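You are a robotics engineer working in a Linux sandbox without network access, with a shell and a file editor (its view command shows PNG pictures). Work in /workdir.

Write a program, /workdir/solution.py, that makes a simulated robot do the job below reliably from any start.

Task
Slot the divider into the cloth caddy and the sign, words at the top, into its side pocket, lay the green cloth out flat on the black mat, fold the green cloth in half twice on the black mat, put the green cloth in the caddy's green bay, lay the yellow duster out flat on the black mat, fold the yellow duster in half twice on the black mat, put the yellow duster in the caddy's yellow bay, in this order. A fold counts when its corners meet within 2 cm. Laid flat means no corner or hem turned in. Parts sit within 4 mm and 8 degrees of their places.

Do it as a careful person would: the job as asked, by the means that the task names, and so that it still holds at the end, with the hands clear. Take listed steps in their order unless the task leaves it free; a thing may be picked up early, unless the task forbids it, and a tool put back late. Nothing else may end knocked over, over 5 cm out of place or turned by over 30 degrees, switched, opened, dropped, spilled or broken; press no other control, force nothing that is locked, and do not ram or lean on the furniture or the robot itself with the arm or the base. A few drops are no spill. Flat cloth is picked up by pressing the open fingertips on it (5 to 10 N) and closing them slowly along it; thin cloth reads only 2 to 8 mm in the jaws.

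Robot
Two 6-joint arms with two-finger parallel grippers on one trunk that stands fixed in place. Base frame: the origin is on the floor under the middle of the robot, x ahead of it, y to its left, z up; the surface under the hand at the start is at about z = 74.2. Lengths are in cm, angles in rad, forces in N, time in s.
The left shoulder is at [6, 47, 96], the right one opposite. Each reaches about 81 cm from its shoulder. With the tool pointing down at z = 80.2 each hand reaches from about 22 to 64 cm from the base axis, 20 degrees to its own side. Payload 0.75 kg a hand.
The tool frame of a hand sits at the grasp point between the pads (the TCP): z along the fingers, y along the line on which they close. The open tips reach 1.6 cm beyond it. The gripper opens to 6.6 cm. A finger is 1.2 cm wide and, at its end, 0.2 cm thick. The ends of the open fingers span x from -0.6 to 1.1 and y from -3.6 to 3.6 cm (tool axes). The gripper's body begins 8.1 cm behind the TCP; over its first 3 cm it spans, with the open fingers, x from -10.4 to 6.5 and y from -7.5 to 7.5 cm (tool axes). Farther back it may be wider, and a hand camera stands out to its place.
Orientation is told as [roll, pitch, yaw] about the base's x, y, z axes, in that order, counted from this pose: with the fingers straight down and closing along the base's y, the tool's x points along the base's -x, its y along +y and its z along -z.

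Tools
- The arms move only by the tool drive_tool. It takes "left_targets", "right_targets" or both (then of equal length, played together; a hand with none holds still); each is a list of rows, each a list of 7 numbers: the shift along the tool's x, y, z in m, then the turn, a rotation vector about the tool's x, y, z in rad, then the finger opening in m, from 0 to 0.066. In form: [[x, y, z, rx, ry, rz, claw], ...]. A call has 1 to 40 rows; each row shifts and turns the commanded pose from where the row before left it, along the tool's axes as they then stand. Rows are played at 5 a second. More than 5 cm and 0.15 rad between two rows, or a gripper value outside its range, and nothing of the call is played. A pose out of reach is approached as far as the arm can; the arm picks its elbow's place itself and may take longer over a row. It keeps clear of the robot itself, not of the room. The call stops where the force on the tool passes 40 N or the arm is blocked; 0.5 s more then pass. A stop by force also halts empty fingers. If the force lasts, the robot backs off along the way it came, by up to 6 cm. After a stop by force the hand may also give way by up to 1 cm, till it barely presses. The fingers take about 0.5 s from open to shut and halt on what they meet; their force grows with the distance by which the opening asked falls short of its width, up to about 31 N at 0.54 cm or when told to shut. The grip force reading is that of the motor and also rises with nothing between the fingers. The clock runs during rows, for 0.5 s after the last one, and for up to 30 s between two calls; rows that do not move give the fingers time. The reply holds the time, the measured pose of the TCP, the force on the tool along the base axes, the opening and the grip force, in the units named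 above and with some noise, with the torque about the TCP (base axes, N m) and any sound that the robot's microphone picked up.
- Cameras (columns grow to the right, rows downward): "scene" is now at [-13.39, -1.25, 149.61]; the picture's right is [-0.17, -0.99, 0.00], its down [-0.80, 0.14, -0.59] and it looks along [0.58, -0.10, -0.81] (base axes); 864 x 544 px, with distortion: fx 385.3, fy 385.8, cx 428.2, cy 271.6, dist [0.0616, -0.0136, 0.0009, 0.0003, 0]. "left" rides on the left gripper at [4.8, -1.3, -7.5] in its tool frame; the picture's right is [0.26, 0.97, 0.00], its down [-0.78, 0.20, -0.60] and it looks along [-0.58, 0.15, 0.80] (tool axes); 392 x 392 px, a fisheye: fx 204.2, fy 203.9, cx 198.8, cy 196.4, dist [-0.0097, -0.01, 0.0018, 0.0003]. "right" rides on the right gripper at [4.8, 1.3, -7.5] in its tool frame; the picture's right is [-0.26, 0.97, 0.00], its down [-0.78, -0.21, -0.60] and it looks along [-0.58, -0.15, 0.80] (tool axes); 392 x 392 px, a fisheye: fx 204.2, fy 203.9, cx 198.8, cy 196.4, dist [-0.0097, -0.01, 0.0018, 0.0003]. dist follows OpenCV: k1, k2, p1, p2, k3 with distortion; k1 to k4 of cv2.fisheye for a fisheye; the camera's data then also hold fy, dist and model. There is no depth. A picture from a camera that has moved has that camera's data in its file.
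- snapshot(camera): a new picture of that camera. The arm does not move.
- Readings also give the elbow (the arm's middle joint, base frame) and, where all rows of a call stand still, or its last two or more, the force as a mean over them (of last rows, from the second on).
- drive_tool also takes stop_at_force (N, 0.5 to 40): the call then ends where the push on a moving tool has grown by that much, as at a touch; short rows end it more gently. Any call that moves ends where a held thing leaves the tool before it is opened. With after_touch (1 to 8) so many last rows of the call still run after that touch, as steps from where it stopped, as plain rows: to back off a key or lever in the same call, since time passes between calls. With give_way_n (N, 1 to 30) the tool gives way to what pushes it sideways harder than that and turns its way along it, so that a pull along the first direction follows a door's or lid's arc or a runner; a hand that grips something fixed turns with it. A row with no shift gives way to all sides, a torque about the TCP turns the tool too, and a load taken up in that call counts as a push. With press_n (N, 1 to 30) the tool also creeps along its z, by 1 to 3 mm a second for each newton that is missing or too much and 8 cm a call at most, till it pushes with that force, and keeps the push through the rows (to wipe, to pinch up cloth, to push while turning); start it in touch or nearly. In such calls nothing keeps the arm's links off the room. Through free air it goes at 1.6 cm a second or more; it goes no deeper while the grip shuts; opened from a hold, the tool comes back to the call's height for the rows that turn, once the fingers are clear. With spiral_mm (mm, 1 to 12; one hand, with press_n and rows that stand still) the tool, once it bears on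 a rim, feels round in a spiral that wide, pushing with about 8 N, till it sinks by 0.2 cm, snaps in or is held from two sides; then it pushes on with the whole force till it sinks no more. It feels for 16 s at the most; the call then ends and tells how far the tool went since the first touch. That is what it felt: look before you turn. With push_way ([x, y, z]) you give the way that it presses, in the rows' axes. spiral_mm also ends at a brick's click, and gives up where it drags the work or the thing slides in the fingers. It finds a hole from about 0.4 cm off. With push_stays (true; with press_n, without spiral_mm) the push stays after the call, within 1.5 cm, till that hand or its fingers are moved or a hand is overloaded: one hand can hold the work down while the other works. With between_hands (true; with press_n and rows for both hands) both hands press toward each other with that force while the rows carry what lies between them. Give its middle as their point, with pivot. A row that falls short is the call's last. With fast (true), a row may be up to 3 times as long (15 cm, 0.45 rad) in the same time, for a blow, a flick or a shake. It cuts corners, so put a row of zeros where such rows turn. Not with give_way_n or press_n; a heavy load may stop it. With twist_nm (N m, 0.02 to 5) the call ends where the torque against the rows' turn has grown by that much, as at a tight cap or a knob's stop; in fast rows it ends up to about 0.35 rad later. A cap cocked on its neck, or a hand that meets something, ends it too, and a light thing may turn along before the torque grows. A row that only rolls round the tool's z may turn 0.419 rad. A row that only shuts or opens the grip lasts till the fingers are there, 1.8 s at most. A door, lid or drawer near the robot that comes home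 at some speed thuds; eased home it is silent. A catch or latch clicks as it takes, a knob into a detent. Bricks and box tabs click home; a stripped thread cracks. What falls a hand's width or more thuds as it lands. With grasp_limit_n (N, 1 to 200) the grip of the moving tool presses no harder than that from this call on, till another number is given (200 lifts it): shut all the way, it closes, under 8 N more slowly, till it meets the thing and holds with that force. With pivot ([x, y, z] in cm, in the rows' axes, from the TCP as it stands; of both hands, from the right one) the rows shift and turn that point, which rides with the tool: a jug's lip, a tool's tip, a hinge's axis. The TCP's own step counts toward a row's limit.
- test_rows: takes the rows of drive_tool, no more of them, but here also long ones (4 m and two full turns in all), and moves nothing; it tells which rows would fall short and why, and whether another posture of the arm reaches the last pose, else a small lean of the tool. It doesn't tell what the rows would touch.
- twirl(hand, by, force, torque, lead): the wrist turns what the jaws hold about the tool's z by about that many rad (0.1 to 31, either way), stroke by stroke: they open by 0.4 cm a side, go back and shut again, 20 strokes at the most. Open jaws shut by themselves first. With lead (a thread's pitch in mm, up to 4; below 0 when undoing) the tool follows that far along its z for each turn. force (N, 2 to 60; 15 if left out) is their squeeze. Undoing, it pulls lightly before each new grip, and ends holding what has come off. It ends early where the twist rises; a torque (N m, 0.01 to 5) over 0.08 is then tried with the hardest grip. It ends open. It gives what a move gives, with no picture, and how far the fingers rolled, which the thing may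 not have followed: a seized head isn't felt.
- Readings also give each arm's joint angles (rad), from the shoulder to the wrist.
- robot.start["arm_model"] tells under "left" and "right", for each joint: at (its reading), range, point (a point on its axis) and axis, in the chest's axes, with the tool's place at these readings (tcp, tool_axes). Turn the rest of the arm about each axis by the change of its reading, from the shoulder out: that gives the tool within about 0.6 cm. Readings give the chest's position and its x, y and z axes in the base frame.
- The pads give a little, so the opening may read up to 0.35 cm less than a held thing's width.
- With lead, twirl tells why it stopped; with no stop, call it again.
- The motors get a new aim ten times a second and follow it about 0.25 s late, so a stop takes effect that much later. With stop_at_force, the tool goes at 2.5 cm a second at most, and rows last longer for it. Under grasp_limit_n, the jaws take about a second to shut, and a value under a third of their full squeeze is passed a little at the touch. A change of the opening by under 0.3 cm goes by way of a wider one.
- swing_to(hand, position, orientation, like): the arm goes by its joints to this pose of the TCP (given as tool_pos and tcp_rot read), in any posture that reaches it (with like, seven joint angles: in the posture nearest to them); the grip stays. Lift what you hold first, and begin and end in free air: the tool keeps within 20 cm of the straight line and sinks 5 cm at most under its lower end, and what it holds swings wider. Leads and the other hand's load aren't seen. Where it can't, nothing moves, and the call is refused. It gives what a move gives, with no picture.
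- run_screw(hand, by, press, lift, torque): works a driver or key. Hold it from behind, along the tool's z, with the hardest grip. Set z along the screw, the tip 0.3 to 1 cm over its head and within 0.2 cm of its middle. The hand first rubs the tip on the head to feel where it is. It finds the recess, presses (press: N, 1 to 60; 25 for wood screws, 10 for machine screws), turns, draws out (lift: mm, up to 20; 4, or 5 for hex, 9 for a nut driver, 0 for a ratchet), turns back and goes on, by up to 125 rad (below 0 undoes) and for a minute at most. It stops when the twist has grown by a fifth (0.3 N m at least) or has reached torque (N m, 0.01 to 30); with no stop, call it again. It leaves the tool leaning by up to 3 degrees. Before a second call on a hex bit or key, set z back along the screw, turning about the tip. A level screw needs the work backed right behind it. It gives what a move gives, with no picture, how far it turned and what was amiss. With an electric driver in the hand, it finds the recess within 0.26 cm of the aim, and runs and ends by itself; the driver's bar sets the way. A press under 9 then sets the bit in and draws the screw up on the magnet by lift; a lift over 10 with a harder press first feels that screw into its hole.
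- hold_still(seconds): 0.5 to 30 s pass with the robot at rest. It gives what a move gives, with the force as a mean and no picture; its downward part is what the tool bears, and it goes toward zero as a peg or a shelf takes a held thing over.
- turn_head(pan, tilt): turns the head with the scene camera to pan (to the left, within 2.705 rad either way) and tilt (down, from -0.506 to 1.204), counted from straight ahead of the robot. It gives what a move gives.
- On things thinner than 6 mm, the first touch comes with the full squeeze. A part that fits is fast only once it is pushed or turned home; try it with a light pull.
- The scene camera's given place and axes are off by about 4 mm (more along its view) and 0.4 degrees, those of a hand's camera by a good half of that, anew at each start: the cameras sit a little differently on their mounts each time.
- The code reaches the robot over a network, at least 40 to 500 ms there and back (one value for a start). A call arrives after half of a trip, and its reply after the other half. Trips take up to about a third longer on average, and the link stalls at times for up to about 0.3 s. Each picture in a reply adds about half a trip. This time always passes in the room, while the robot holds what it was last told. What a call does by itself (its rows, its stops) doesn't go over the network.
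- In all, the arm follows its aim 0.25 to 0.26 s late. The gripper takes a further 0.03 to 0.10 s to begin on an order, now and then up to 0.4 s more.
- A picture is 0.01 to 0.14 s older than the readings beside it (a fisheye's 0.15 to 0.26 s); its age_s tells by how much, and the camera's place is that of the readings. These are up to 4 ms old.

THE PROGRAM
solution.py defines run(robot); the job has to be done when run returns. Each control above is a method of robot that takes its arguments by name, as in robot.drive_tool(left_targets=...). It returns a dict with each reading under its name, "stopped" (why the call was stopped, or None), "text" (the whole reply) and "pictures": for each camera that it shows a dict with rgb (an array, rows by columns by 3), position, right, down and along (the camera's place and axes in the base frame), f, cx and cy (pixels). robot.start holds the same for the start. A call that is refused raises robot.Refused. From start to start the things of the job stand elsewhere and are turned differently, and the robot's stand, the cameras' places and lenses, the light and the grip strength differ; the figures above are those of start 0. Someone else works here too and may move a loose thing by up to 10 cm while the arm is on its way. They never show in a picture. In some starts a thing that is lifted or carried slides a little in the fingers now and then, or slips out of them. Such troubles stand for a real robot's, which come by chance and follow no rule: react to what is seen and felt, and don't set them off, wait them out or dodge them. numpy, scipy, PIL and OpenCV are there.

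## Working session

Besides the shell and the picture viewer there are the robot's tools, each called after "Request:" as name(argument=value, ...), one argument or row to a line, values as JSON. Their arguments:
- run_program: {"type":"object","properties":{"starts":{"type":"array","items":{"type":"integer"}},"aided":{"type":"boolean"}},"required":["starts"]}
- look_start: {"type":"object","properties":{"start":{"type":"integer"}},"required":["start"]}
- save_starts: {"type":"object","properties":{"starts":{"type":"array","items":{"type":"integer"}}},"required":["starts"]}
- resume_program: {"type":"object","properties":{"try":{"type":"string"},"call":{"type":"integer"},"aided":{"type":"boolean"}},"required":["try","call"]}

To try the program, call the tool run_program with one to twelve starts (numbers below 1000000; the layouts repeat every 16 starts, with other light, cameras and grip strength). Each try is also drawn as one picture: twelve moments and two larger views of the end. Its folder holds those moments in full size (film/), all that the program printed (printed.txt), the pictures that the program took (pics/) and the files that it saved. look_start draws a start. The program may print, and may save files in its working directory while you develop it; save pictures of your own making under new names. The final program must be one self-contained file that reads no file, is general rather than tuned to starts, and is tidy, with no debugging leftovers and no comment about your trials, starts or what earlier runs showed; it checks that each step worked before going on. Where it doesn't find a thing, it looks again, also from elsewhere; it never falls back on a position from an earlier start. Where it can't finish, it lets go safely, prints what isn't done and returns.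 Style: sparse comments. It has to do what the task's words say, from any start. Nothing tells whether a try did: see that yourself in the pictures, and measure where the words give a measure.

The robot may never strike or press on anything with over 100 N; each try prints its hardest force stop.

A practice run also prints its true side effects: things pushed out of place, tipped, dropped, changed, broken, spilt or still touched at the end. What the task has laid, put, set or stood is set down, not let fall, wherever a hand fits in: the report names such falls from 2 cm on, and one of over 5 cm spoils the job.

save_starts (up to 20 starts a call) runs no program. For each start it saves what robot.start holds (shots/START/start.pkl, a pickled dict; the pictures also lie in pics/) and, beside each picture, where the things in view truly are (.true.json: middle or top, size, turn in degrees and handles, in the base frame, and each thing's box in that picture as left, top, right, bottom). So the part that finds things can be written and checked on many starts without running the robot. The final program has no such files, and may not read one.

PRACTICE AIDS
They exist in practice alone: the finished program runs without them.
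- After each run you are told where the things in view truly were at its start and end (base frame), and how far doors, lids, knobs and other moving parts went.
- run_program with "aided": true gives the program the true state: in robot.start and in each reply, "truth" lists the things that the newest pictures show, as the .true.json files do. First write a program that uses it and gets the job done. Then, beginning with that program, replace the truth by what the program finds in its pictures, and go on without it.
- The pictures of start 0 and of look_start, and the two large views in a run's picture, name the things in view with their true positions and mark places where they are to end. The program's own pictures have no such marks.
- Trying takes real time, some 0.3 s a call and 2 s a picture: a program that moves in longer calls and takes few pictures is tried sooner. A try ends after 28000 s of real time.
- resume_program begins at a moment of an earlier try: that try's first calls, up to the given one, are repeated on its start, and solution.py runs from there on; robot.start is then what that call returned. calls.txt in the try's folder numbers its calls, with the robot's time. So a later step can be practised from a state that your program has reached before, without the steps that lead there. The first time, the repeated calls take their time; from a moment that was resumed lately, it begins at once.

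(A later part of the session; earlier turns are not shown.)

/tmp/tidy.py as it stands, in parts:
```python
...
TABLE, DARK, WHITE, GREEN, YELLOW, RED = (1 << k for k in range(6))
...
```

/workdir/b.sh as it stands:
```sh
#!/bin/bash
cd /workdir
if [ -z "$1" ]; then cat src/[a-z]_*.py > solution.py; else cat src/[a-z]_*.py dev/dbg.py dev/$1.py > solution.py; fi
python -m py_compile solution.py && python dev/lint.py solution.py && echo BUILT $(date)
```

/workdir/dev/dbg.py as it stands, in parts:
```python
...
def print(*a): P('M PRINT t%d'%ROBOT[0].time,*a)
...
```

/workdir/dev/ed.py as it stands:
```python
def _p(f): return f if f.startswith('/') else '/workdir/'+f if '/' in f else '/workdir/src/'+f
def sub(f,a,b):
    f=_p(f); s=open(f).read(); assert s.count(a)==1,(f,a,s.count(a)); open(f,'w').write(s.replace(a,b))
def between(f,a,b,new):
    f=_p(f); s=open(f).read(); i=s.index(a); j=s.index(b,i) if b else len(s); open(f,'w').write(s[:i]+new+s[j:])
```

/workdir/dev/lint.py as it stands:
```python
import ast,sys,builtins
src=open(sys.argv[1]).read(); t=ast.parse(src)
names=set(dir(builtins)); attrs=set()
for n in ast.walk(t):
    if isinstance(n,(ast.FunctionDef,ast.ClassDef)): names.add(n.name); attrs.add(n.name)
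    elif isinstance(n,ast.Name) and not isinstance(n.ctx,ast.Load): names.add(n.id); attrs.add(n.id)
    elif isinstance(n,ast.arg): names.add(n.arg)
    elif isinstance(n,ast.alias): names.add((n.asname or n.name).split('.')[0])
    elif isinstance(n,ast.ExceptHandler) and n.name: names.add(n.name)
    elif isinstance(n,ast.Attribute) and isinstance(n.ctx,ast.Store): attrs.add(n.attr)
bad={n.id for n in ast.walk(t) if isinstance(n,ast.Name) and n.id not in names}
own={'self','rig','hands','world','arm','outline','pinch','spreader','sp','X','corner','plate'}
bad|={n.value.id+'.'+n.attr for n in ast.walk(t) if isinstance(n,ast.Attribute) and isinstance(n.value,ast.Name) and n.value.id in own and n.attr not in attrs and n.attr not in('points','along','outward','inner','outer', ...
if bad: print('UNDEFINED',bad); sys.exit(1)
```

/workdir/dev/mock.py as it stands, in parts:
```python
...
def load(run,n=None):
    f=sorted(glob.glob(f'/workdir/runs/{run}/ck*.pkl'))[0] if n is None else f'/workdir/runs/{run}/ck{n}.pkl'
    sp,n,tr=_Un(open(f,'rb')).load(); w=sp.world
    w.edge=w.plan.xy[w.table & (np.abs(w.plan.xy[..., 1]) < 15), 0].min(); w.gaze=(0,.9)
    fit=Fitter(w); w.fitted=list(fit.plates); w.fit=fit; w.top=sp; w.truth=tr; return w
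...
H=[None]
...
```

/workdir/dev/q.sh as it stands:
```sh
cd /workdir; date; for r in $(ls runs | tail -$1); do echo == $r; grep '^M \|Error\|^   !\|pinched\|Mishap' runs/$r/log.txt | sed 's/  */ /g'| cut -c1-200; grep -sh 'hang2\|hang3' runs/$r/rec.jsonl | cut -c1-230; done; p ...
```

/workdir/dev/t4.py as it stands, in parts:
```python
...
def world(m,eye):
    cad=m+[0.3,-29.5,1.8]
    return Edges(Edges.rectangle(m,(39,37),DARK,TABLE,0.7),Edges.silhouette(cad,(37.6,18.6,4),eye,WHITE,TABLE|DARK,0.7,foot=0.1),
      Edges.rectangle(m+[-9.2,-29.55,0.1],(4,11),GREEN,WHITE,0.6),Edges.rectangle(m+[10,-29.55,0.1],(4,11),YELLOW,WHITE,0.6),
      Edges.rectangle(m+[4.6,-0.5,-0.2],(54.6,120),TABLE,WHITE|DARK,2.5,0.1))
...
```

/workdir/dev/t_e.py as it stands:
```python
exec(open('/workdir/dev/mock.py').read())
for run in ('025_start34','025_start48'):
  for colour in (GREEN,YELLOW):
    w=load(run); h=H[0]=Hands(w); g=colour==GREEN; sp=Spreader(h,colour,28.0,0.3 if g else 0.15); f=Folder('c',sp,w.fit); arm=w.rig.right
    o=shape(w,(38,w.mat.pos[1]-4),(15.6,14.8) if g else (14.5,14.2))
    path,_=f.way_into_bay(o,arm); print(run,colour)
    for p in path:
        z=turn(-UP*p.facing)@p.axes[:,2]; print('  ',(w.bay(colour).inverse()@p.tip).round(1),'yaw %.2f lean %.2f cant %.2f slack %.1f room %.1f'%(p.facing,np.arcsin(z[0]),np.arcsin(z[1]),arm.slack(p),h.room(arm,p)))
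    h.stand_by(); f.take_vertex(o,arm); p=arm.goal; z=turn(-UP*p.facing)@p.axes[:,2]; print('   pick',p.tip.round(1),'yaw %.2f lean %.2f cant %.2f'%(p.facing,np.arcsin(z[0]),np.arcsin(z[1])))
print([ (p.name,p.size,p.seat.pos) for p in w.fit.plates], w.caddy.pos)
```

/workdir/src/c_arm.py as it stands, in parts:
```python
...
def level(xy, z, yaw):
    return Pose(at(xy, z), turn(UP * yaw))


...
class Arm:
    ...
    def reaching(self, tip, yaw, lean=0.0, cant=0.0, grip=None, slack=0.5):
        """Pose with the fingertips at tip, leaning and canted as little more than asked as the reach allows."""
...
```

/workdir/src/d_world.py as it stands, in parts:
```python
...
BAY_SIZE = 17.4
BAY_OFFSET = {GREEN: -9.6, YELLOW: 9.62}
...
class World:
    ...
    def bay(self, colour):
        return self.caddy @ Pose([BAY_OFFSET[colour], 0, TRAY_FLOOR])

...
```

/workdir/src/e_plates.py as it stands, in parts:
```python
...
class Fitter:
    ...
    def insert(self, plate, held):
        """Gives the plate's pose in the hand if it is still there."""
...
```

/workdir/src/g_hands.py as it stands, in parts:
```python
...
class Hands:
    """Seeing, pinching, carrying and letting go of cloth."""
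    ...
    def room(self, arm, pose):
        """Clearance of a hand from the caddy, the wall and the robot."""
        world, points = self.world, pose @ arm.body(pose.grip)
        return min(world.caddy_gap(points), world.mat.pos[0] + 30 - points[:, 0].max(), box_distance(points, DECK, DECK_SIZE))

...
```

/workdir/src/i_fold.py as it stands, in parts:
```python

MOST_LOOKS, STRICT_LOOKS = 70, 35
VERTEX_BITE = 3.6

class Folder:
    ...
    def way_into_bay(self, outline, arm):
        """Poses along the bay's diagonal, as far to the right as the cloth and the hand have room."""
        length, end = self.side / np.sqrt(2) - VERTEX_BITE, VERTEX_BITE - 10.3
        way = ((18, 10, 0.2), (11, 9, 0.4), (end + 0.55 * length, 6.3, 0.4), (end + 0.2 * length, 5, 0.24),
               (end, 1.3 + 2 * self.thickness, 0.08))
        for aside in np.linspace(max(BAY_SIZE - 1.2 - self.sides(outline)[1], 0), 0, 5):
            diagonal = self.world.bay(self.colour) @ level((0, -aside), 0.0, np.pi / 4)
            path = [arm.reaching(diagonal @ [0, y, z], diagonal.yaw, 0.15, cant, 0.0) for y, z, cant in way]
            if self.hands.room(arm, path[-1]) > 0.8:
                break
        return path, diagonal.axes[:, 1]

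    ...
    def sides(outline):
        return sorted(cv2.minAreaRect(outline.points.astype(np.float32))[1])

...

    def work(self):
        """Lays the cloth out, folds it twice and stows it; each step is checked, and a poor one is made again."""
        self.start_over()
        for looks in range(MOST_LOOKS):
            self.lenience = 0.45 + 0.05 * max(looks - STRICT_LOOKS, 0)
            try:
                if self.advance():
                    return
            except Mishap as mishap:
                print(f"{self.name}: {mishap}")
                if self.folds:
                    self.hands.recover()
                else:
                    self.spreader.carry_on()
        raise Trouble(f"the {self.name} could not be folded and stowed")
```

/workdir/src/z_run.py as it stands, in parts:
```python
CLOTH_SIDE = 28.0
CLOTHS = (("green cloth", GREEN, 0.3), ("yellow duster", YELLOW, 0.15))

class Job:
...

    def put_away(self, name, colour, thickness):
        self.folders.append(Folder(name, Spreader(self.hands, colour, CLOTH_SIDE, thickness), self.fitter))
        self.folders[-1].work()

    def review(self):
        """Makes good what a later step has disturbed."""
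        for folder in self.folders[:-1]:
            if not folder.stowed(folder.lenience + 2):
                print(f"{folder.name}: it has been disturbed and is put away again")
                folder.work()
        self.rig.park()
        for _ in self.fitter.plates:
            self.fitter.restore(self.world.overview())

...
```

```bash
cd /workdir && ./b.sh >/dev/null; for s in 152 154 155 156 159 161; do echo "== $s"; grep -h "^M.*\(PASS\|back\|f2h\|stow\)" runs/098_start$s/log.txt | sed 's/ t[0-9]* / /' | cut -c3-120; done; for s in 150 151 153 157 158 160; do echo "== $s"; grep -h "^M" runs/098_start$s/log.txt | grep -v "plates\|short" | cut -c3-130; done
```

```text
== 152
y f2h 228 XY 1.9 3d 2.5 [1.7 0.8 0.4] [ 1.5 -0.4  0.6] [1.9 0.1 1.6] box [14.7  15.13] 0.956 at [-15.9   2.7]
PASS 0 V2 239 angle -12 len 16.8 XY 1.8 at [-4.5  8.3  2.9]
   back 242 angle -26 len 14.1 XY 3.3 at [-19.1  34.6   0.8]
PASS 1 V1 245 angle -21 len 15.0 XY 6.3 at [-1.2  8.   3.7]
   back 248 angle -23 len 14.0 XY 2.8 at [-19.7  34.2   1.3]
PASS 2 V0 251 angle -20 len 15.2 XY 3.1 at [-1.6  8.   3.3]
   back 254 angle -18 len 14.2 XY 2.4 at [-21.1  33.9   1.1]
PASS 3 V5 257 angle -14 len 15.9 XY 3.1 at [-3.5  7.8  3.2]
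   back 260 angle -17 len 14.4 XY 2.7 at [-21.3  33.9   1. ]
PASS 4 V4 263 angle -18 len 15.3 XY 3.9 at [-2.2  7.9  3.4]
   back 266 angle -14 len 13.9 XY 3.0 at [-21.8  33.1   1.1]
PASS 5 V3 269 angle -7 len 16.6 XY 3.7 at [-5.6  7.3  2.9]
y stow 272 XY 3.7 3d 4.1 [-1.3 -0.8  0.3] [1.3 1.9 2. ] [0.1 1.7 2.1] box [14.25 16.25] 0.895 at [-5.5  7.3]
== 154
y f2h 193 XY 2.1 3d 2.2 [1.5 1.4 0.3] [0.8 0.9 0.4] [1.8 1.1 0.6] box [14.27 14.92] 0.964 at [-15.7   7.2]
PASS 0 V4 204 angle -5 len 17.0 XY 1.9 at [-6.2  7.3  1.4]
   back 207 angle 5 len 13.4 XY 6.4 at [-23.3  35.5   0.6]
PASS 1 V3 210 angle -1 len 16.8 XY 7.1 at [-6.8  6.4  2. ]
   back 213 angle 3 len 14.1 XY 9.1 at [-23.3  36.4   0.5]
PASS 2 V2 216 angle -2 len 16.3 XY 7.5 at [-6.3  6.3  2.3]
   back 219 angle 2 len 14.2 XY 9.2 at [-23.3  36.6   0.5]
PASS 3 V1 222 angle -7 len 16.1 XY 8.7 at [-5.1  7.   1.7]
   back 225 angle 2 len 14.1 XY 9.4 at [-23.2  36.6   0.5]
PASS 4 V0 228 angle -9 len 15.9 XY 9.2 at [-4.7  7.1  1.9]
   back 231 angle 1 len 14.7 XY 9.8 at [-23.6  37.1   0.4]
PASS 5 V5 234 angle -4 len 16.3 XY 8.2 at [-5.9  6.6  2.2]
y stow 237 XY 8.1 3d 8.3 [-1.4 -0.7  1.7] [1.7 2.6 2. ] [6.2 2.1 3.4] box [16.35 16.94] 0.806 at [-5.9  6.7]
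== 155
y f2h 212 XY 2.9 3d 3.0 [-1.1 -2.2  0. ] [-0.8 -0.1  0.6] [-0.8  0.7  0.6] box [14.77 15.19] 0.896 at [-16.4   4.6]
PASS 0 V5 224 angle -1 len 14.2 XY 2.7 at [-5.2  4.4  0.9]
   back 227 angle 5 len 11.4 XY 4.4 at [-22.8  35.    0.8]
PASS 1 V4 230 angle -13 len 13.8 XY 2.0 at [-2.6  6.   1. ]
   back 233 angle 3 len 11.8 XY 3.8 at [-22.8  35.5   0.6]
PASS 2 V3 236 angle -3 len 14.0 XY 1.7 at [-4.6  4.7  0.9]
   back 239 angle 2 len 12.0 XY 2.9 at [-22.9  35.8   0.7]
PASS 3 V2 242 angle -3 len 14.2 XY 1.8 at [-4.8  4.8  1. ]
   back 245 angle 3 len 12.2 XY 2.6 at [-23.   35.8   1.1]
PASS 4 V1 248 angle -7 len 14.3 XY 1.7 at [-4.   5.6  1.3]
   back 251 angle 6 len 12.0 XY 2.6 at [-23.3  35.2   1.4]
PASS 5 V0 254 angle -12 len 14.1 XY 1.3 at [-3.   6.1  1.1]
y stow 257 XY 1.3 3d 1.8 [-0.3 -0.1  0.1] [-0.8 -1.   1.3] [ 0.1 -0.9  1.5] box [13.66 14.16] 0.948 at [-3.2  6.2]
== 156
y f2h 243 XY 2.1 3d 2.3 [-1.2 -1.4  0.1] [0.1 0.3 1. ] [-0.1  0.   1. ] box [14.43 14.88] 0.966 at [-16.    6.9]
PASS 0 V0 254 angle -18 len 16.4 XY 1.8 at [-2.7  8.9  2.5]
   back 257 angle -3 len 13.6 XY 7.2 at [-21.7  36.7   0.2]
PASS 1 V1 260 angle -15 len 16.6 XY 1.8 at [-3.5  8.7  2.8]
   back 263 angle -5 len 14.6 XY 4.9 at [-22.1  37.7   0.2]
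PASS 2 V2 266 angle -12 len 17.0 XY 1.5 at [-4.4  8.6  2.4]
   back 269 angle -4 len 14.6 XY 5.0 at [-22.2  37.6   0.2]
PASS 3 V3 272 angle -11 len 17.1 XY 1.6 at [-4.9  8.4  1.3]
   back 275 angle -4 len 14.3 XY 5.2 at [-22.   37.3   0.2]
PASS 4 V4 278 angle -18 len 16.1 XY 1.6 at [-2.6  8.6  2.3]
   back 281 angle -3 len 14.7 XY 4.7 at [-22.4  37.5   0.2]
PASS 5 V5 284 angle -13 len 17.0 XY 1.4 at [-4.3  8.7  2.1]
y stow 287 XY 1.4 3d 1.4 [1.4 0.  0.1] [ 0.6 -1.1  0.3] [1.1 0.  0.8] box [14.46 14.49] 0.961 at [-4.2  8.7]
== 159
y f2h 197 XY 4.2 3d 4.2 [1.6 3.9 0. ] [1.4 2.  0.7] [1.1 1.  0.9] box [14.26 15.19] 0.943 at [-16.5  -1. ]
PASS 0 V3 208 angle -1 len 16.0 XY 3.4 at [-6.3  5.9  0.5]
   back 211 angle -1 len 12.4 XY 5.3 at [-22.7  28.4   0.5]
PASS 1 V4 214 angle -12 len 15.5 XY 2.8 at [-3.7  7.2  1.3]
   back 217 angle 0 len 12.1 XY 5.3 at [-22.7  27.9   0.1]
PASS 2 V5 220 angle -7 len 16.3 XY 3.0 at [-5.2  7.1  0.6]
   back 223 angle 0 len 12.0 XY 5.7 at [-22.6  27.8   0.1]
PASS 3 V0 226 angle -11 len 15.9 XY 3.2 at [-4.2  7.4  1. ]
   back 229 angle -1 len 12.0 XY 5.5 at [-22.5  27.9   0. ]
PASS 4 V1 232 angle -10 len 16.4 XY 3.2 at [-4.7  7.7  0.8]
   back 235 angle 0 len 12.3 XY 4.7 at [-22.8  28.    0.2]
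PASS 5 V2 238 angle -6 len 15.7 XY 3.3 at [-5.1  6.5  1.1]
y stow 241 XY 3.3 3d 3.4 [2.3 0.5 0.7] [1.3 0.  0.9] [ 0.1 -2.   1.5] box [14.42 15.81] 0.923 at [-5.1  6.6]
== 161
y f2h 213 XY 2.7 3d 2.8 [1.  0.1 0.3] [1.2 0.8 0.4] [-1.2 -0.5  0.9] box [14.14 15.41] 0.955 at [-15.8   7.7]
PASS 0 V5 224 angle -7 len 16.2 XY 5.6 at [-5.3  7.3  1.1]
   back 227 angle -0 len 12.3 XY 8.9 at [-22.6  36.1   0.5]
PASS 1 V0 230 angle -10 len 15.4 XY 9.4 at [-4.   7.2  1.4]
   back 233 angle -2 len 11.0 XY 10.2 at [-21.4  35.4   0.7]
PASS 2 V1 236 angle -7 len 15.4 XY 9.2 at [-4.7  6.7  1.6]
   back 239 angle -2 len 11.2 XY 8.9 at [-21.5  35.5   0.9]
PASS 3 V2 242 angle -7 len 15.3 XY 8.1 at [-4.6  6.6  1.8]
   back 245 angle -6 len 11.9 XY 9.6 at [-21.4  36.6   1. ]
PASS 4 V3 248 angle -6 len 15.2 XY 8.4 at [-4.9  6.3  1.6]
   back 251 angle -7 len 12.3 XY 10.0 at [-21.5  37.1   1.2]
PASS 5 V4 254 angle -15 len 14.8 XY 8.8 at [-2.7  7.3  1.9]
y stow 257 XY 8.8 3d 8.8 [-4.5 -1.5  1.2] [-0.3  2.1  1.6] [3.9 1.  2.2] box [15.76 16.75] 0.876 at [-2.7  7.3]
== 150
y flat0 151 t255 open 0.95 sides [25.5 26.1 25.1 27.3] z [1.4 0.1 0.1 0.6] box [27.3  28.28] 0.962 at [-4.5  2. ]
y flat1 168 t284 open 0.95 sides [26.4 26.3 26.2 27.3] z [1.3 0.1 0.1 0.6] box [27.44 28.45] 0.947 at [-4.6  1.5]
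y flat0 187 t321 open 0.96 sides [26.2 27.1 26.8 27.2] z [0.7 0.1 0.1 1.4] box [27.46 28.38] 0.968 at [-4.3  0.1]
y flat1 206 t351 open 0.96 sides [26.4 26.9 26.6 27. ] z [0.7 0.1 0.1 1.3] box [27.67 28.21] 0.96 at [-4.3  0.2]
y f1 228 t393 WORST 2.1 [-0.7 -1.4  1.4] [ 0.9 -1.2  0.5] box [14.25 28.75] 0.966 at [-16.6   2.5]
y f2 251 t446 XY 3.5 3d 3.6 [-1.7 -1.4  0. ] [-2.2 -2.3  0.3] [-2.6 -2.4  0.8] box [15.2  15.78] 0.891 at [-15.7   7.3]
y f2h 253 t448 XY 3.5 3d 3.6 [-1.7 -1.4  0. ] [-2.2 -2.3  0.3] [-2.6 -2.4  0.8] box [15.23 15.34] 0.883 at [-15.7   7.3]
PRINT t448 yellow duster: fold 2 is 1.6 cm too wide; it is made again
y flat0 301 t551 open 0.95 sides [26.1 26.3 27.2 26.7] z [0.4 1.4 0.3 1.8] box [27.6  28.52] 0.95 at [-4.9  0.6]
y flat1 311 t570 open 0.96 sides [26.5 26.3 27.2 27.1] z [0.4 1.4 0.2 1.3] box [27.62 28.36] 0.956 at [-5.   0.5]
y f1 328 t604 WORST 3.5 [-3.  -1.8  0.1] [ 3.1 -1.1  1.2] box [15.51 28.77] 0.902 at [-16.4   2.4]
PRINT t604 yellow duster: fold 1 is 0.8 cm too wide; it is made again
END time 634.3
== 151
PRINT t230 yellow duster: it is not where it was seen
PRINT t652 yellow duster: it slipped
END time 666.8
== 153
y flat0 197 t381 open 0.92 sides [26.8 25.4 25.  21.8] z [0.1 0.1 0.1 0.7] box [27.45 28.24] 0.932 at [-6.2  2.9]
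END time 647.5
== 157
PRINT t237 yellow duster: it is not where it was seen
y flat0 144 t295 open 0.95 sides [24.8 26.8 27.  26.4] z [0.1 0.2 0.1 0.7] box [27.58 27.66] 0.964 at [-4.  -0.5]
y flat1 156 t319 open 0.96 sides [26.7 27.1 26.9 26.8] z [0.1 0.2 0.1 0.6] box [27.4  27.91] 0.972 at [-4.1 -0.8]
y f1 172 t356 WORST 2.3 [2.2 0.1 0.5] [-0.1  0.4  0.3] box [14.84 27.68] 0.973 at [-17.4  -3.3]
PRINT t356 yellow duster: fold 1 is 0.1 cm too wide; its corners may be more than 2 cm apart
y f2 195 t412 XY 5.6 3d 5.6 [ 0.1 -1.   0. ] [0.4 0.3 0.4] [-0.4 -5.2  0.4] box [15.43 15.94] 0.872 at [-16.   -1.3]
y f2h 197 t416 XY 5.6 3d 5.6 [ 0.1 -1.   0. ] [0.4 0.3 0.4] [-0.4 -5.2  0.4] box [14.4  16.28] 0.869 at [-16.   -1.3]
PRINT t416 yellow duster: fold 2 is 1.7 cm too wide; it is made again
END time 645.0
== 158
y flat0 253 t509 open 0.95 sides [26.4 25.5 25.4 26.1] z [0.1 0.9 0.4 1. ] box [27.67 28.45] 0.931 at [-5.2  2.8]
y flat1 270 t537 open 0.95 sides [26.1 25.6 25.8 26.1] z [0.1 1.  0.4 1.1] box [27.8  28.35] 0.927 at [-5.4  2.9]
y flat0 289 t574 open 0.95 sides [26.5 25.1 25.8 26.6] z [0.3 0.3 0.7 1.1] box [27.57 27.63] 0.96 at [-5.3  2.1]
y flat1 299 t591 open 0.95 sides [26.5 24.9 25.6 26.6] z [0.3 0.1 0.7 1.1] box [27.55 27.66] 0.957 at [-5.2  2.1]
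END time 630.6
== 160
y flat0 151 t271 open 0.97 sides [26.9 23.9 23.5 26. ] z [0.2 0.1 0.5 0.1] box [28.01 28.16] 0.96 at [-1.6  0.6]
PRINT t544 yellow duster: it slipped
PRINT t584 yellow duster: it slipped
END time 645.5
```

```bash
cd /workdir && grep -n "note(\|BAY_OFFSET =" src/*.py && cat > /tmp/e.py <<'EOF'
import sys
sys.path.insert(0, 'dev')
from ed import sub, between
i, z = 'src/i_fold.py', 'src/z_run.py'
sub(i, 'MOST_LOOKS, STRICT_LOOKS = 70, 35\n', '')
sub(i, '''        way = ((18, 10, 0.2), (11, 9, 0.4), (end + 0.55 * length, 6.3, 0.4), (end + 0.2 * length, 5, 0.24),
               (end, 1.3 + 2 * self.thickness, 0.08))
        for aside in np.linspace(max(BAY_SIZE - 1.2 - self.sides(outline)[1], 0), 0, 5):
            diagonal = self.world.bay(self.colour) @ level((0, -aside), 0.0, np.pi / 4)
            path = [arm.reaching(diagonal @ [0, y, z], diagonal.yaw, 0.15, cant, 0.0) for y, z, cant in way]
''', '''        way = ((18, 10, 1, 0.2), (11, 9, 2.2, 0.4), (end + 0.55 * length, 6.3, 3.5, 0.4), (end + 0.2 * length, 5, 3.5, 0.24),
               (end, 1.3 + 2 * self.thickness, 2.5, 0.08))
        # the divider stands higher than the rim and turns a cloth that is drawn over it
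        veer = 0.14 * (BAY_OFFSET[self.colour] > 0)
        for aside, ahead in product(np.linspace(max(BAY_SIZE - 1.2 - self.sides(outline)[1], 0), 0, 5), (0.7, 0.35, 0)):
            diagonal = self.world.bay(self.colour) @ level((ahead, -aside), 0.0, np.pi / 4)
            path = [arm.reaching(diagonal @ [veer * (end - y), y, z], diagonal.yaw + veer * twist, 0.15, cant, 0.0)
                    for y, z, twist, cant in way]
''')
sub(i, 'as far to the right as the cloth and the hand have room', 'as far into its corner as the cloth and the hand have room')
sub(i, '''    def work(self):
''', '''    def work(self, deadline):
''')
sub(i, '''        for looks in range(MOST_LOOKS):
            self.lenience = 0.45 + 0.05 * max(looks - STRICT_LOOKS, 0)
''', '''        while (left := deadline - self.rig.reply["time"]) > -80 * self.folds:
            # as the time runs out, a less neat fold is better than none
            self.lenience = np.interp(left, [0, 1100], [2.1, 0.45])
''')
sub(z, '''CLOTHS = (("green cloth", GREEN, 0.3), ("yellow duster", YELLOW, 0.15))''', '''TIME_LIMIT = 3800.0
CLOTHS = (("green cloth", GREEN, 0.3, 0.75 * TIME_LIMIT), ("yellow duster", YELLOW, 0.15, TIME_LIMIT))''')
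sub(z, 'def put_away(self, name, colour, thickness):', 'def put_away(self, name, colour, thickness, deadline):')
sub(z, 'self.folders[-1].work()', 'self.folders[-1].work(deadline)')
sub(z, '                folder.work()', '                folder.work(TIME_LIMIT)')
EOF
python /tmp/e.py && ./b.sh && python dev/t_e.py 2>&1 | grep -v BAD | head -15; grep -n "def overview" -A12 src/d_world.py; grep -n "def close_up" -A8 src/d_world.py; head -5 src/i_fold.py
```

```text
src/c_arm.py:226:    def note(self, reply):
src/c_arm.py:242:                self.note(self.robot.drive_tool(**rows, **options))
src/d_world.py:7:BAY_OFFSET = {GREEN: -9.6, YELLOW: 9.62}
src/d_world.py:140:        self.rig.note(self.robot.turn_head(pan=self.gaze[0] + pan, tilt=min(self.gaze[1] + tilt, 1.2)))
BUILT 025_start34 8
   [-12.7  12.   10. ] yaw 0.78 lean 0.15 cant 0.20 slack 5.6 room 3.7
   [-7.8  7.1  9. ] yaw 0.78 lean 0.15 cant 0.40 slack 5.0 room 5.3
   [-1.6  0.9  6.3] yaw 0.78 lean 0.15 cant 0.40 slack 5.1 room 6.7
   [ 2.4 -3.1  5. ] yaw 0.78 lean 0.15 cant 0.24 slack 5.8 room 3.8
   [ 4.7 -5.4  1.9] yaw 0.78 lean 0.15 cant 0.08 slack 4.4 room 1.0
   pick [43.2 -5.1 76.4] yaw 0.81 lean 0.10 cant 0.27
025_start34 16
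   [-14.5   9.   10. ] yaw 0.92 lean 0.15 cant 0.20 slack 6.1 room 6.3
   [-8.8  4.8  9. ] yaw 1.09 lean 0.15 cant 0.40 slack 5.5 room 3.8
   [-1.7 -0.6  6.3] yaw 1.27 lean 0.15 cant 0.40 slack 1.2 room 7.0
   [ 2.8 -4.   5. ] yaw 1.27 lean 0.20 cant 0.24 slack 1.0 room 4.1
   [ 5.4 -6.   1.6] yaw 1.13 lean 0.15 cant 0.08 slack 1.4 room 0.9
   pick [42.8 -4.8 76.4] yaw 0.79 lean 0.10 cant 0.13
025_start48 8
114:    def overview(self):
115-        view = self.view("scene")
116-        view.pos, view.axes = view.pos + self.head_error[:3], turn(self.head_error[3:]) @ view.axes
117-        return view
118-
119-    def landmarks(self, eye):
120-        parts = [(mat_edges(), self.mat), (caddy_edges(self.caddy.inverse() @ eye), self.caddy)]
121-        parts += [(plate.edges(self.caddy @ plate.seat, eye, 0.6), self.caddy @ plate.seat)
122-                  for plate in self.fitted if plate.colour == RED]
123-        return Edges(*(edges.moved(pose.pos, pose.axes) for edges, pose in parts))
124-
125-    def caddy_gap(self, points):
126-        """Clearance of points from the caddy's walls, its pocket and what has been fitted."""
205:    def close_up(self, arm, rough=False, learn=True):
206-        """A picture from a hand, placed by the mat and the caddy where they show."""
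207-        view = self.view(arm.name)
208-        view.unmasked = view.classes.copy()
209-        view.classes[finger_mask(view, arm.read, arm.width)] = 0
210-        mount = arm.read.inverse() @ Pose(view.pos, view.axes)
211-        basis = arm.error_basis(arm.read)
212-        expected = basis @ arm.offsets
213-


VERTEX_BITE = 3.6


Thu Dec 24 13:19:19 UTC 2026
```

```bash
cd /workdir && cat > /tmp/e.py <<'EOF'
import sys
sys.path.insert(0, 'dev')
from ed import sub
sub('src/i_fold.py', 'for aside, ahead in product(np.linspace(max(BAY_SIZE - 1.2 - self.sides(outline)[1], 0), 0, 5), (0.7, 0.35, 0)):',
 'for ahead, aside in product((0.7, 0.35, 0), np.linspace(max(BAY_SIZE - 1.2 - self.sides(outline)[1], 0), 0, 5)):')
EOF
python /tmp/e.py && ./b.sh && python dev/t_e.py 2>&1 | grep -v "pick\|cant 0.2[04]\|cant 0.40"; python dev/t_m.py 2>&1 | grep -v "^unhook" | cut -c1-150 | head -24; diff dev/old/solution_097.py solution.py
```

```text
BUILT 025_start34 8
   [ 4.7 -5.4  1.9] yaw 0.78 lean 0.15 cant 0.08 slack 4.4 room 1.0
025_start34 16
   [ 5.4 -6.   1.6] yaw 1.13 lean 0.15 cant 0.08 slack 1.4 room 0.9
025_start48 8
   [ 4.7 -5.4  1.9] yaw 0.79 lean 0.15 cant 0.08 slack 4.6 room 1.0
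025_start48 16
   [ 5.4 -6.   1.6] yaw 1.14 lean 0.15 cant 0.08 slack 1.5 room 0.9
[('divider', array([17.8,  1.2,  5. ]), array([0. , 0. , 2.7])), ('sign', array([5. , 1.2, 7. ]), array([  0.  , -10.32,   3.7 ]))] [ 48.62 -34.75  74.2 ]
== 025_start34 8 [47.42  3.94 74.2 ]
   BAD 17 {'gap': 0.2} [array([28.25, -0.61, 79.5 ]), array([42.36, -0.15, 79.5 ])] ['carry', 'hover', 'fold_again']
way [ 4.74 -5.19  1.9 ] 1.0269014985258254
== 025_start34 16 [47.42  3.94 74.2 ]
   BAD 17 {'right slack': 0.2, 'gap': 0.3} [array([28.25, -0.2 , 79.35]), array([42.35,  0.16, 79.35])] ['carry', 'hover', 'fold_again']
way [ 5.44 -6.01  1.6 ] 0.9319860140281152
== 025_start48 8 [48.32 -6.8  74.2 ]
   BAD 16 {'gap': 0.2} [array([29.76, -4.64, 79.5 ]), array([43.86, -4.18, 79.5 ])] ['carry', 'hover', 'fold_again']
way [ 4.74 -5.19  1.9 ] 1.0269014985258187
== 025_start48 16 [48.32 -6.8  74.2 ]
   BAD 16 {'gap': 0.3} [array([29.75, -4.26, 79.35]), array([43.85, -3.91, 79.35])] ['carry', 'hover', 'fold_again']
way [ 5.44 -6.01  1.6 ] 0.9319860140281111
== 025_start40 8 [46.97 -0.59 74.2 ]
   BAD 26 {'right slack': 0.1} [array([35.97, 36.  , 93.2 ]), array([ 35.97, -36.  ,  93.2 ])] ['carry', 'hover', 'stand_by']
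way [ 4.74 -5.44  1.9 ] 1.026901498525832
== 025_start40 16 [46.97 -0.59 74.2 ]
   BAD 26 {'right slack': 0.1} [array([35.97, 36.  , 93.2 ]), array([ 35.97, -36.  ,  93.2 ])] ['carry', 'hover', 'stand_by']
way [ 5.44 -6.01  1.6 ] 0.9319860140281152
1943d1942
< MOST_LOOKS, STRICT_LOOKS = 70, 35
2061c2060
<         """Poses along the bay's diagonal, as far to the right as the cloth and the hand have room."""
---
>         """Poses along the bay's diagonal, as far into its corner as the cloth and the hand have room."""
2063,2067c2062,2069
<         way = ((18, 10, 0.2), (11, 9, 0.4), (end + 0.55 * length, 6.3, 0.4), (end + 0.2 * length, 5, 0.24),
<                (end, 1.3 + 2 * self.thickness, 0.08))
<         for aside in np.linspace(max(BAY_SIZE - 1.2 - self.sides(outline)[1], 0), 0, 5):
<             diagonal = self.world.bay(self.colour) @ level((0, -aside), 0.0, np.pi / 4)
<             path = [arm.reaching(diagonal @ [0, y, z], diagonal.yaw, 0.15, cant, 0.0) for y, z, cant in way]
---
>         way = ((18, 10, 1, 0.2), (11, 9, 2.2, 0.4), (end + 0.55 * length, 6.3, 3.5, 0.4), (end + 0.2 * length, 5, 3.5, 0.24),
>                (end, 1.3 + 2 * self.thickness, 2.5, 0.08))
>         # the divider stands higher than the rim and turns a cloth that is drawn over it
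>         veer = 0.14 * (BAY_OFFSET[self.colour] > 0)
>         for ahead, aside in product((0.7, 0.35, 0), np.linspace(max(BAY_SIZE - 1.2 - self.sides(outline)[1], 0), 0, 5)):
>             diagonal = self.world.bay(self.colour) @ level((ahead, -aside), 0.0, np.pi / 4)
>             path = [arm.reaching(diagonal @ [veer * (end - y), y, z], diagonal.yaw + veer * twist, 0.15, cant, 0.0)
>                     for y, z, twist, cant in way]
2178c2180
<     def work(self):
---
>     def work(self, deadline):
2181,2182c2183,2185
<         for looks in range(MOST_LOOKS):
<             self.lenience = 0.45 + 0.05 * max(looks - STRICT_LOOKS, 0)
---
>         while (left := deadline - self.rig.reply["time"]) > -80 * self.folds:
>             # as the time runs out, a less neat fold is better than none
>             self.lenience = np.interp(left, [0, 1100], [2.1, 0.45])
2196c2199,2200
< CLOTHS = (("green cloth", GREEN, 0.3), ("yellow duster", YELLOW, 0.15))
---
> TIME_LIMIT = 3800.0
> CLOTHS = (("green cloth", GREEN, 0.3, 0.75 * TIME_LIMIT), ("yellow duster", YELLOW, 0.15, TIME_LIMIT))
2210c2214
<     def put_away(self, name, colour, thickness):
---
>     def put_away(self, name, colour, thickness, deadline):
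2212c2216
<         self.folders[-1].work()
---
>         self.folders[-1].work(deadline)
2219c2223
<                 folder.work()
---
>                 folder.work(TIME_LIMIT)
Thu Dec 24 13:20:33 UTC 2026
```

```bash
cd /workdir && cat > /tmp/e.py <<'EOF'
import sys
sys.path.insert(0, 'dev')
from ed import sub
sub('src/i_fold.py', 'veer = 0.14 * (BAY_OFFSET[self.colour] > 0)', 'veer = 0.14 if BAY_OFFSET[self.colour] > 0 else -0.02')
EOF
python /tmp/e.py && ./b.sh && cat > dev/t_f.py <<'EOF'
exec(open('/workdir/dev/mock.py').read())
w=load('025_start48'); h=H[0]=Hands(w); arm=w.rig.right
for dy,cant,lean in ((0,0.08,0.15),(-0.05,0.08,0.15),(-0.2,0.08,0.15),(0,0.0,0.15),(0,0.08,0.25),(0,0.0,0.25),(-0.05,0.0,0.2)):
    print(dy,cant,lean,[[round(h.room(arm,arm.reaching((w.bay(GREEN)@level((a,-s),0.0,np.pi/4))@[0,-6.7,1.9],np.pi/4+dy,lean,cant,0.0)),2) for s in (0.6,0.0)] for a in (0,0.35,0.7)])
EOF
python dev/t_f.py
```

```text
BUILT 0 0.08 0.15 [[1.04, 1.04], [0.71, 0.71], [0.42, 0.42]]
-0.05 0.08 0.15 [[1.29, 1.29], [0.95, 0.95], [0.63, 0.63]]
-0.2 0.08 0.15 [[1.27, 1.76], [1.27, 1.73], [1.27, 1.38]]
0 0.0 0.15 [[1.46, 1.47], [1.16, 1.17], [0.9, 0.9]]
0 0.08 0.25 [[1.16, 1.4], [1.05, 1.05], [0.7, 0.7]]
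0 0.0 0.25 [[1.38, 1.74], [1.38, 1.4], [1.07, 1.07]]
-0.05 0.0 0.2 [[1.5, 1.84], [1.5, 1.5], [1.18, 1.18]]
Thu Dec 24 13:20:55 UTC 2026
```

```bash
cd /workdir && sed -i 's/(end, 1.3 + 2 \* self.thickness, 2.5, 0.08))/(end, 1.3 + 2 * self.thickness, 2.5, 0.04))/' src/i_fold.py && ./b.sh && python dev/t_m.py 2>&1 | grep "way\|Error\|Trace" && python - <<'EOF'
import re
s=open('/workdir/solution.py').read()
print(len(s.splitlines()), [w for w in ('truth','pickle','open(','imwrite','RuntimeError','MOST_LOOKS','STRICT') if w in s])
EOF
cp solution.py dev/old/solution_099.py
```

```text
BUILT way [ 5.44 -5.19  1.9 ] 0.8447493040071017
way [ 5.44 -6.44  1.6 ] 0.8561570866593262
way [ 5.44 -5.19  1.9 ] 0.8447493040070959
way [ 5.44 -6.44  1.6 ] 0.8561570866593262
way [ 5.44 -5.44  1.9 ] 0.8447493040070901
way [ 5.44 -6.44  1.6 ] 0.8561570866593262
2257 []
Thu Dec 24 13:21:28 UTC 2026
```

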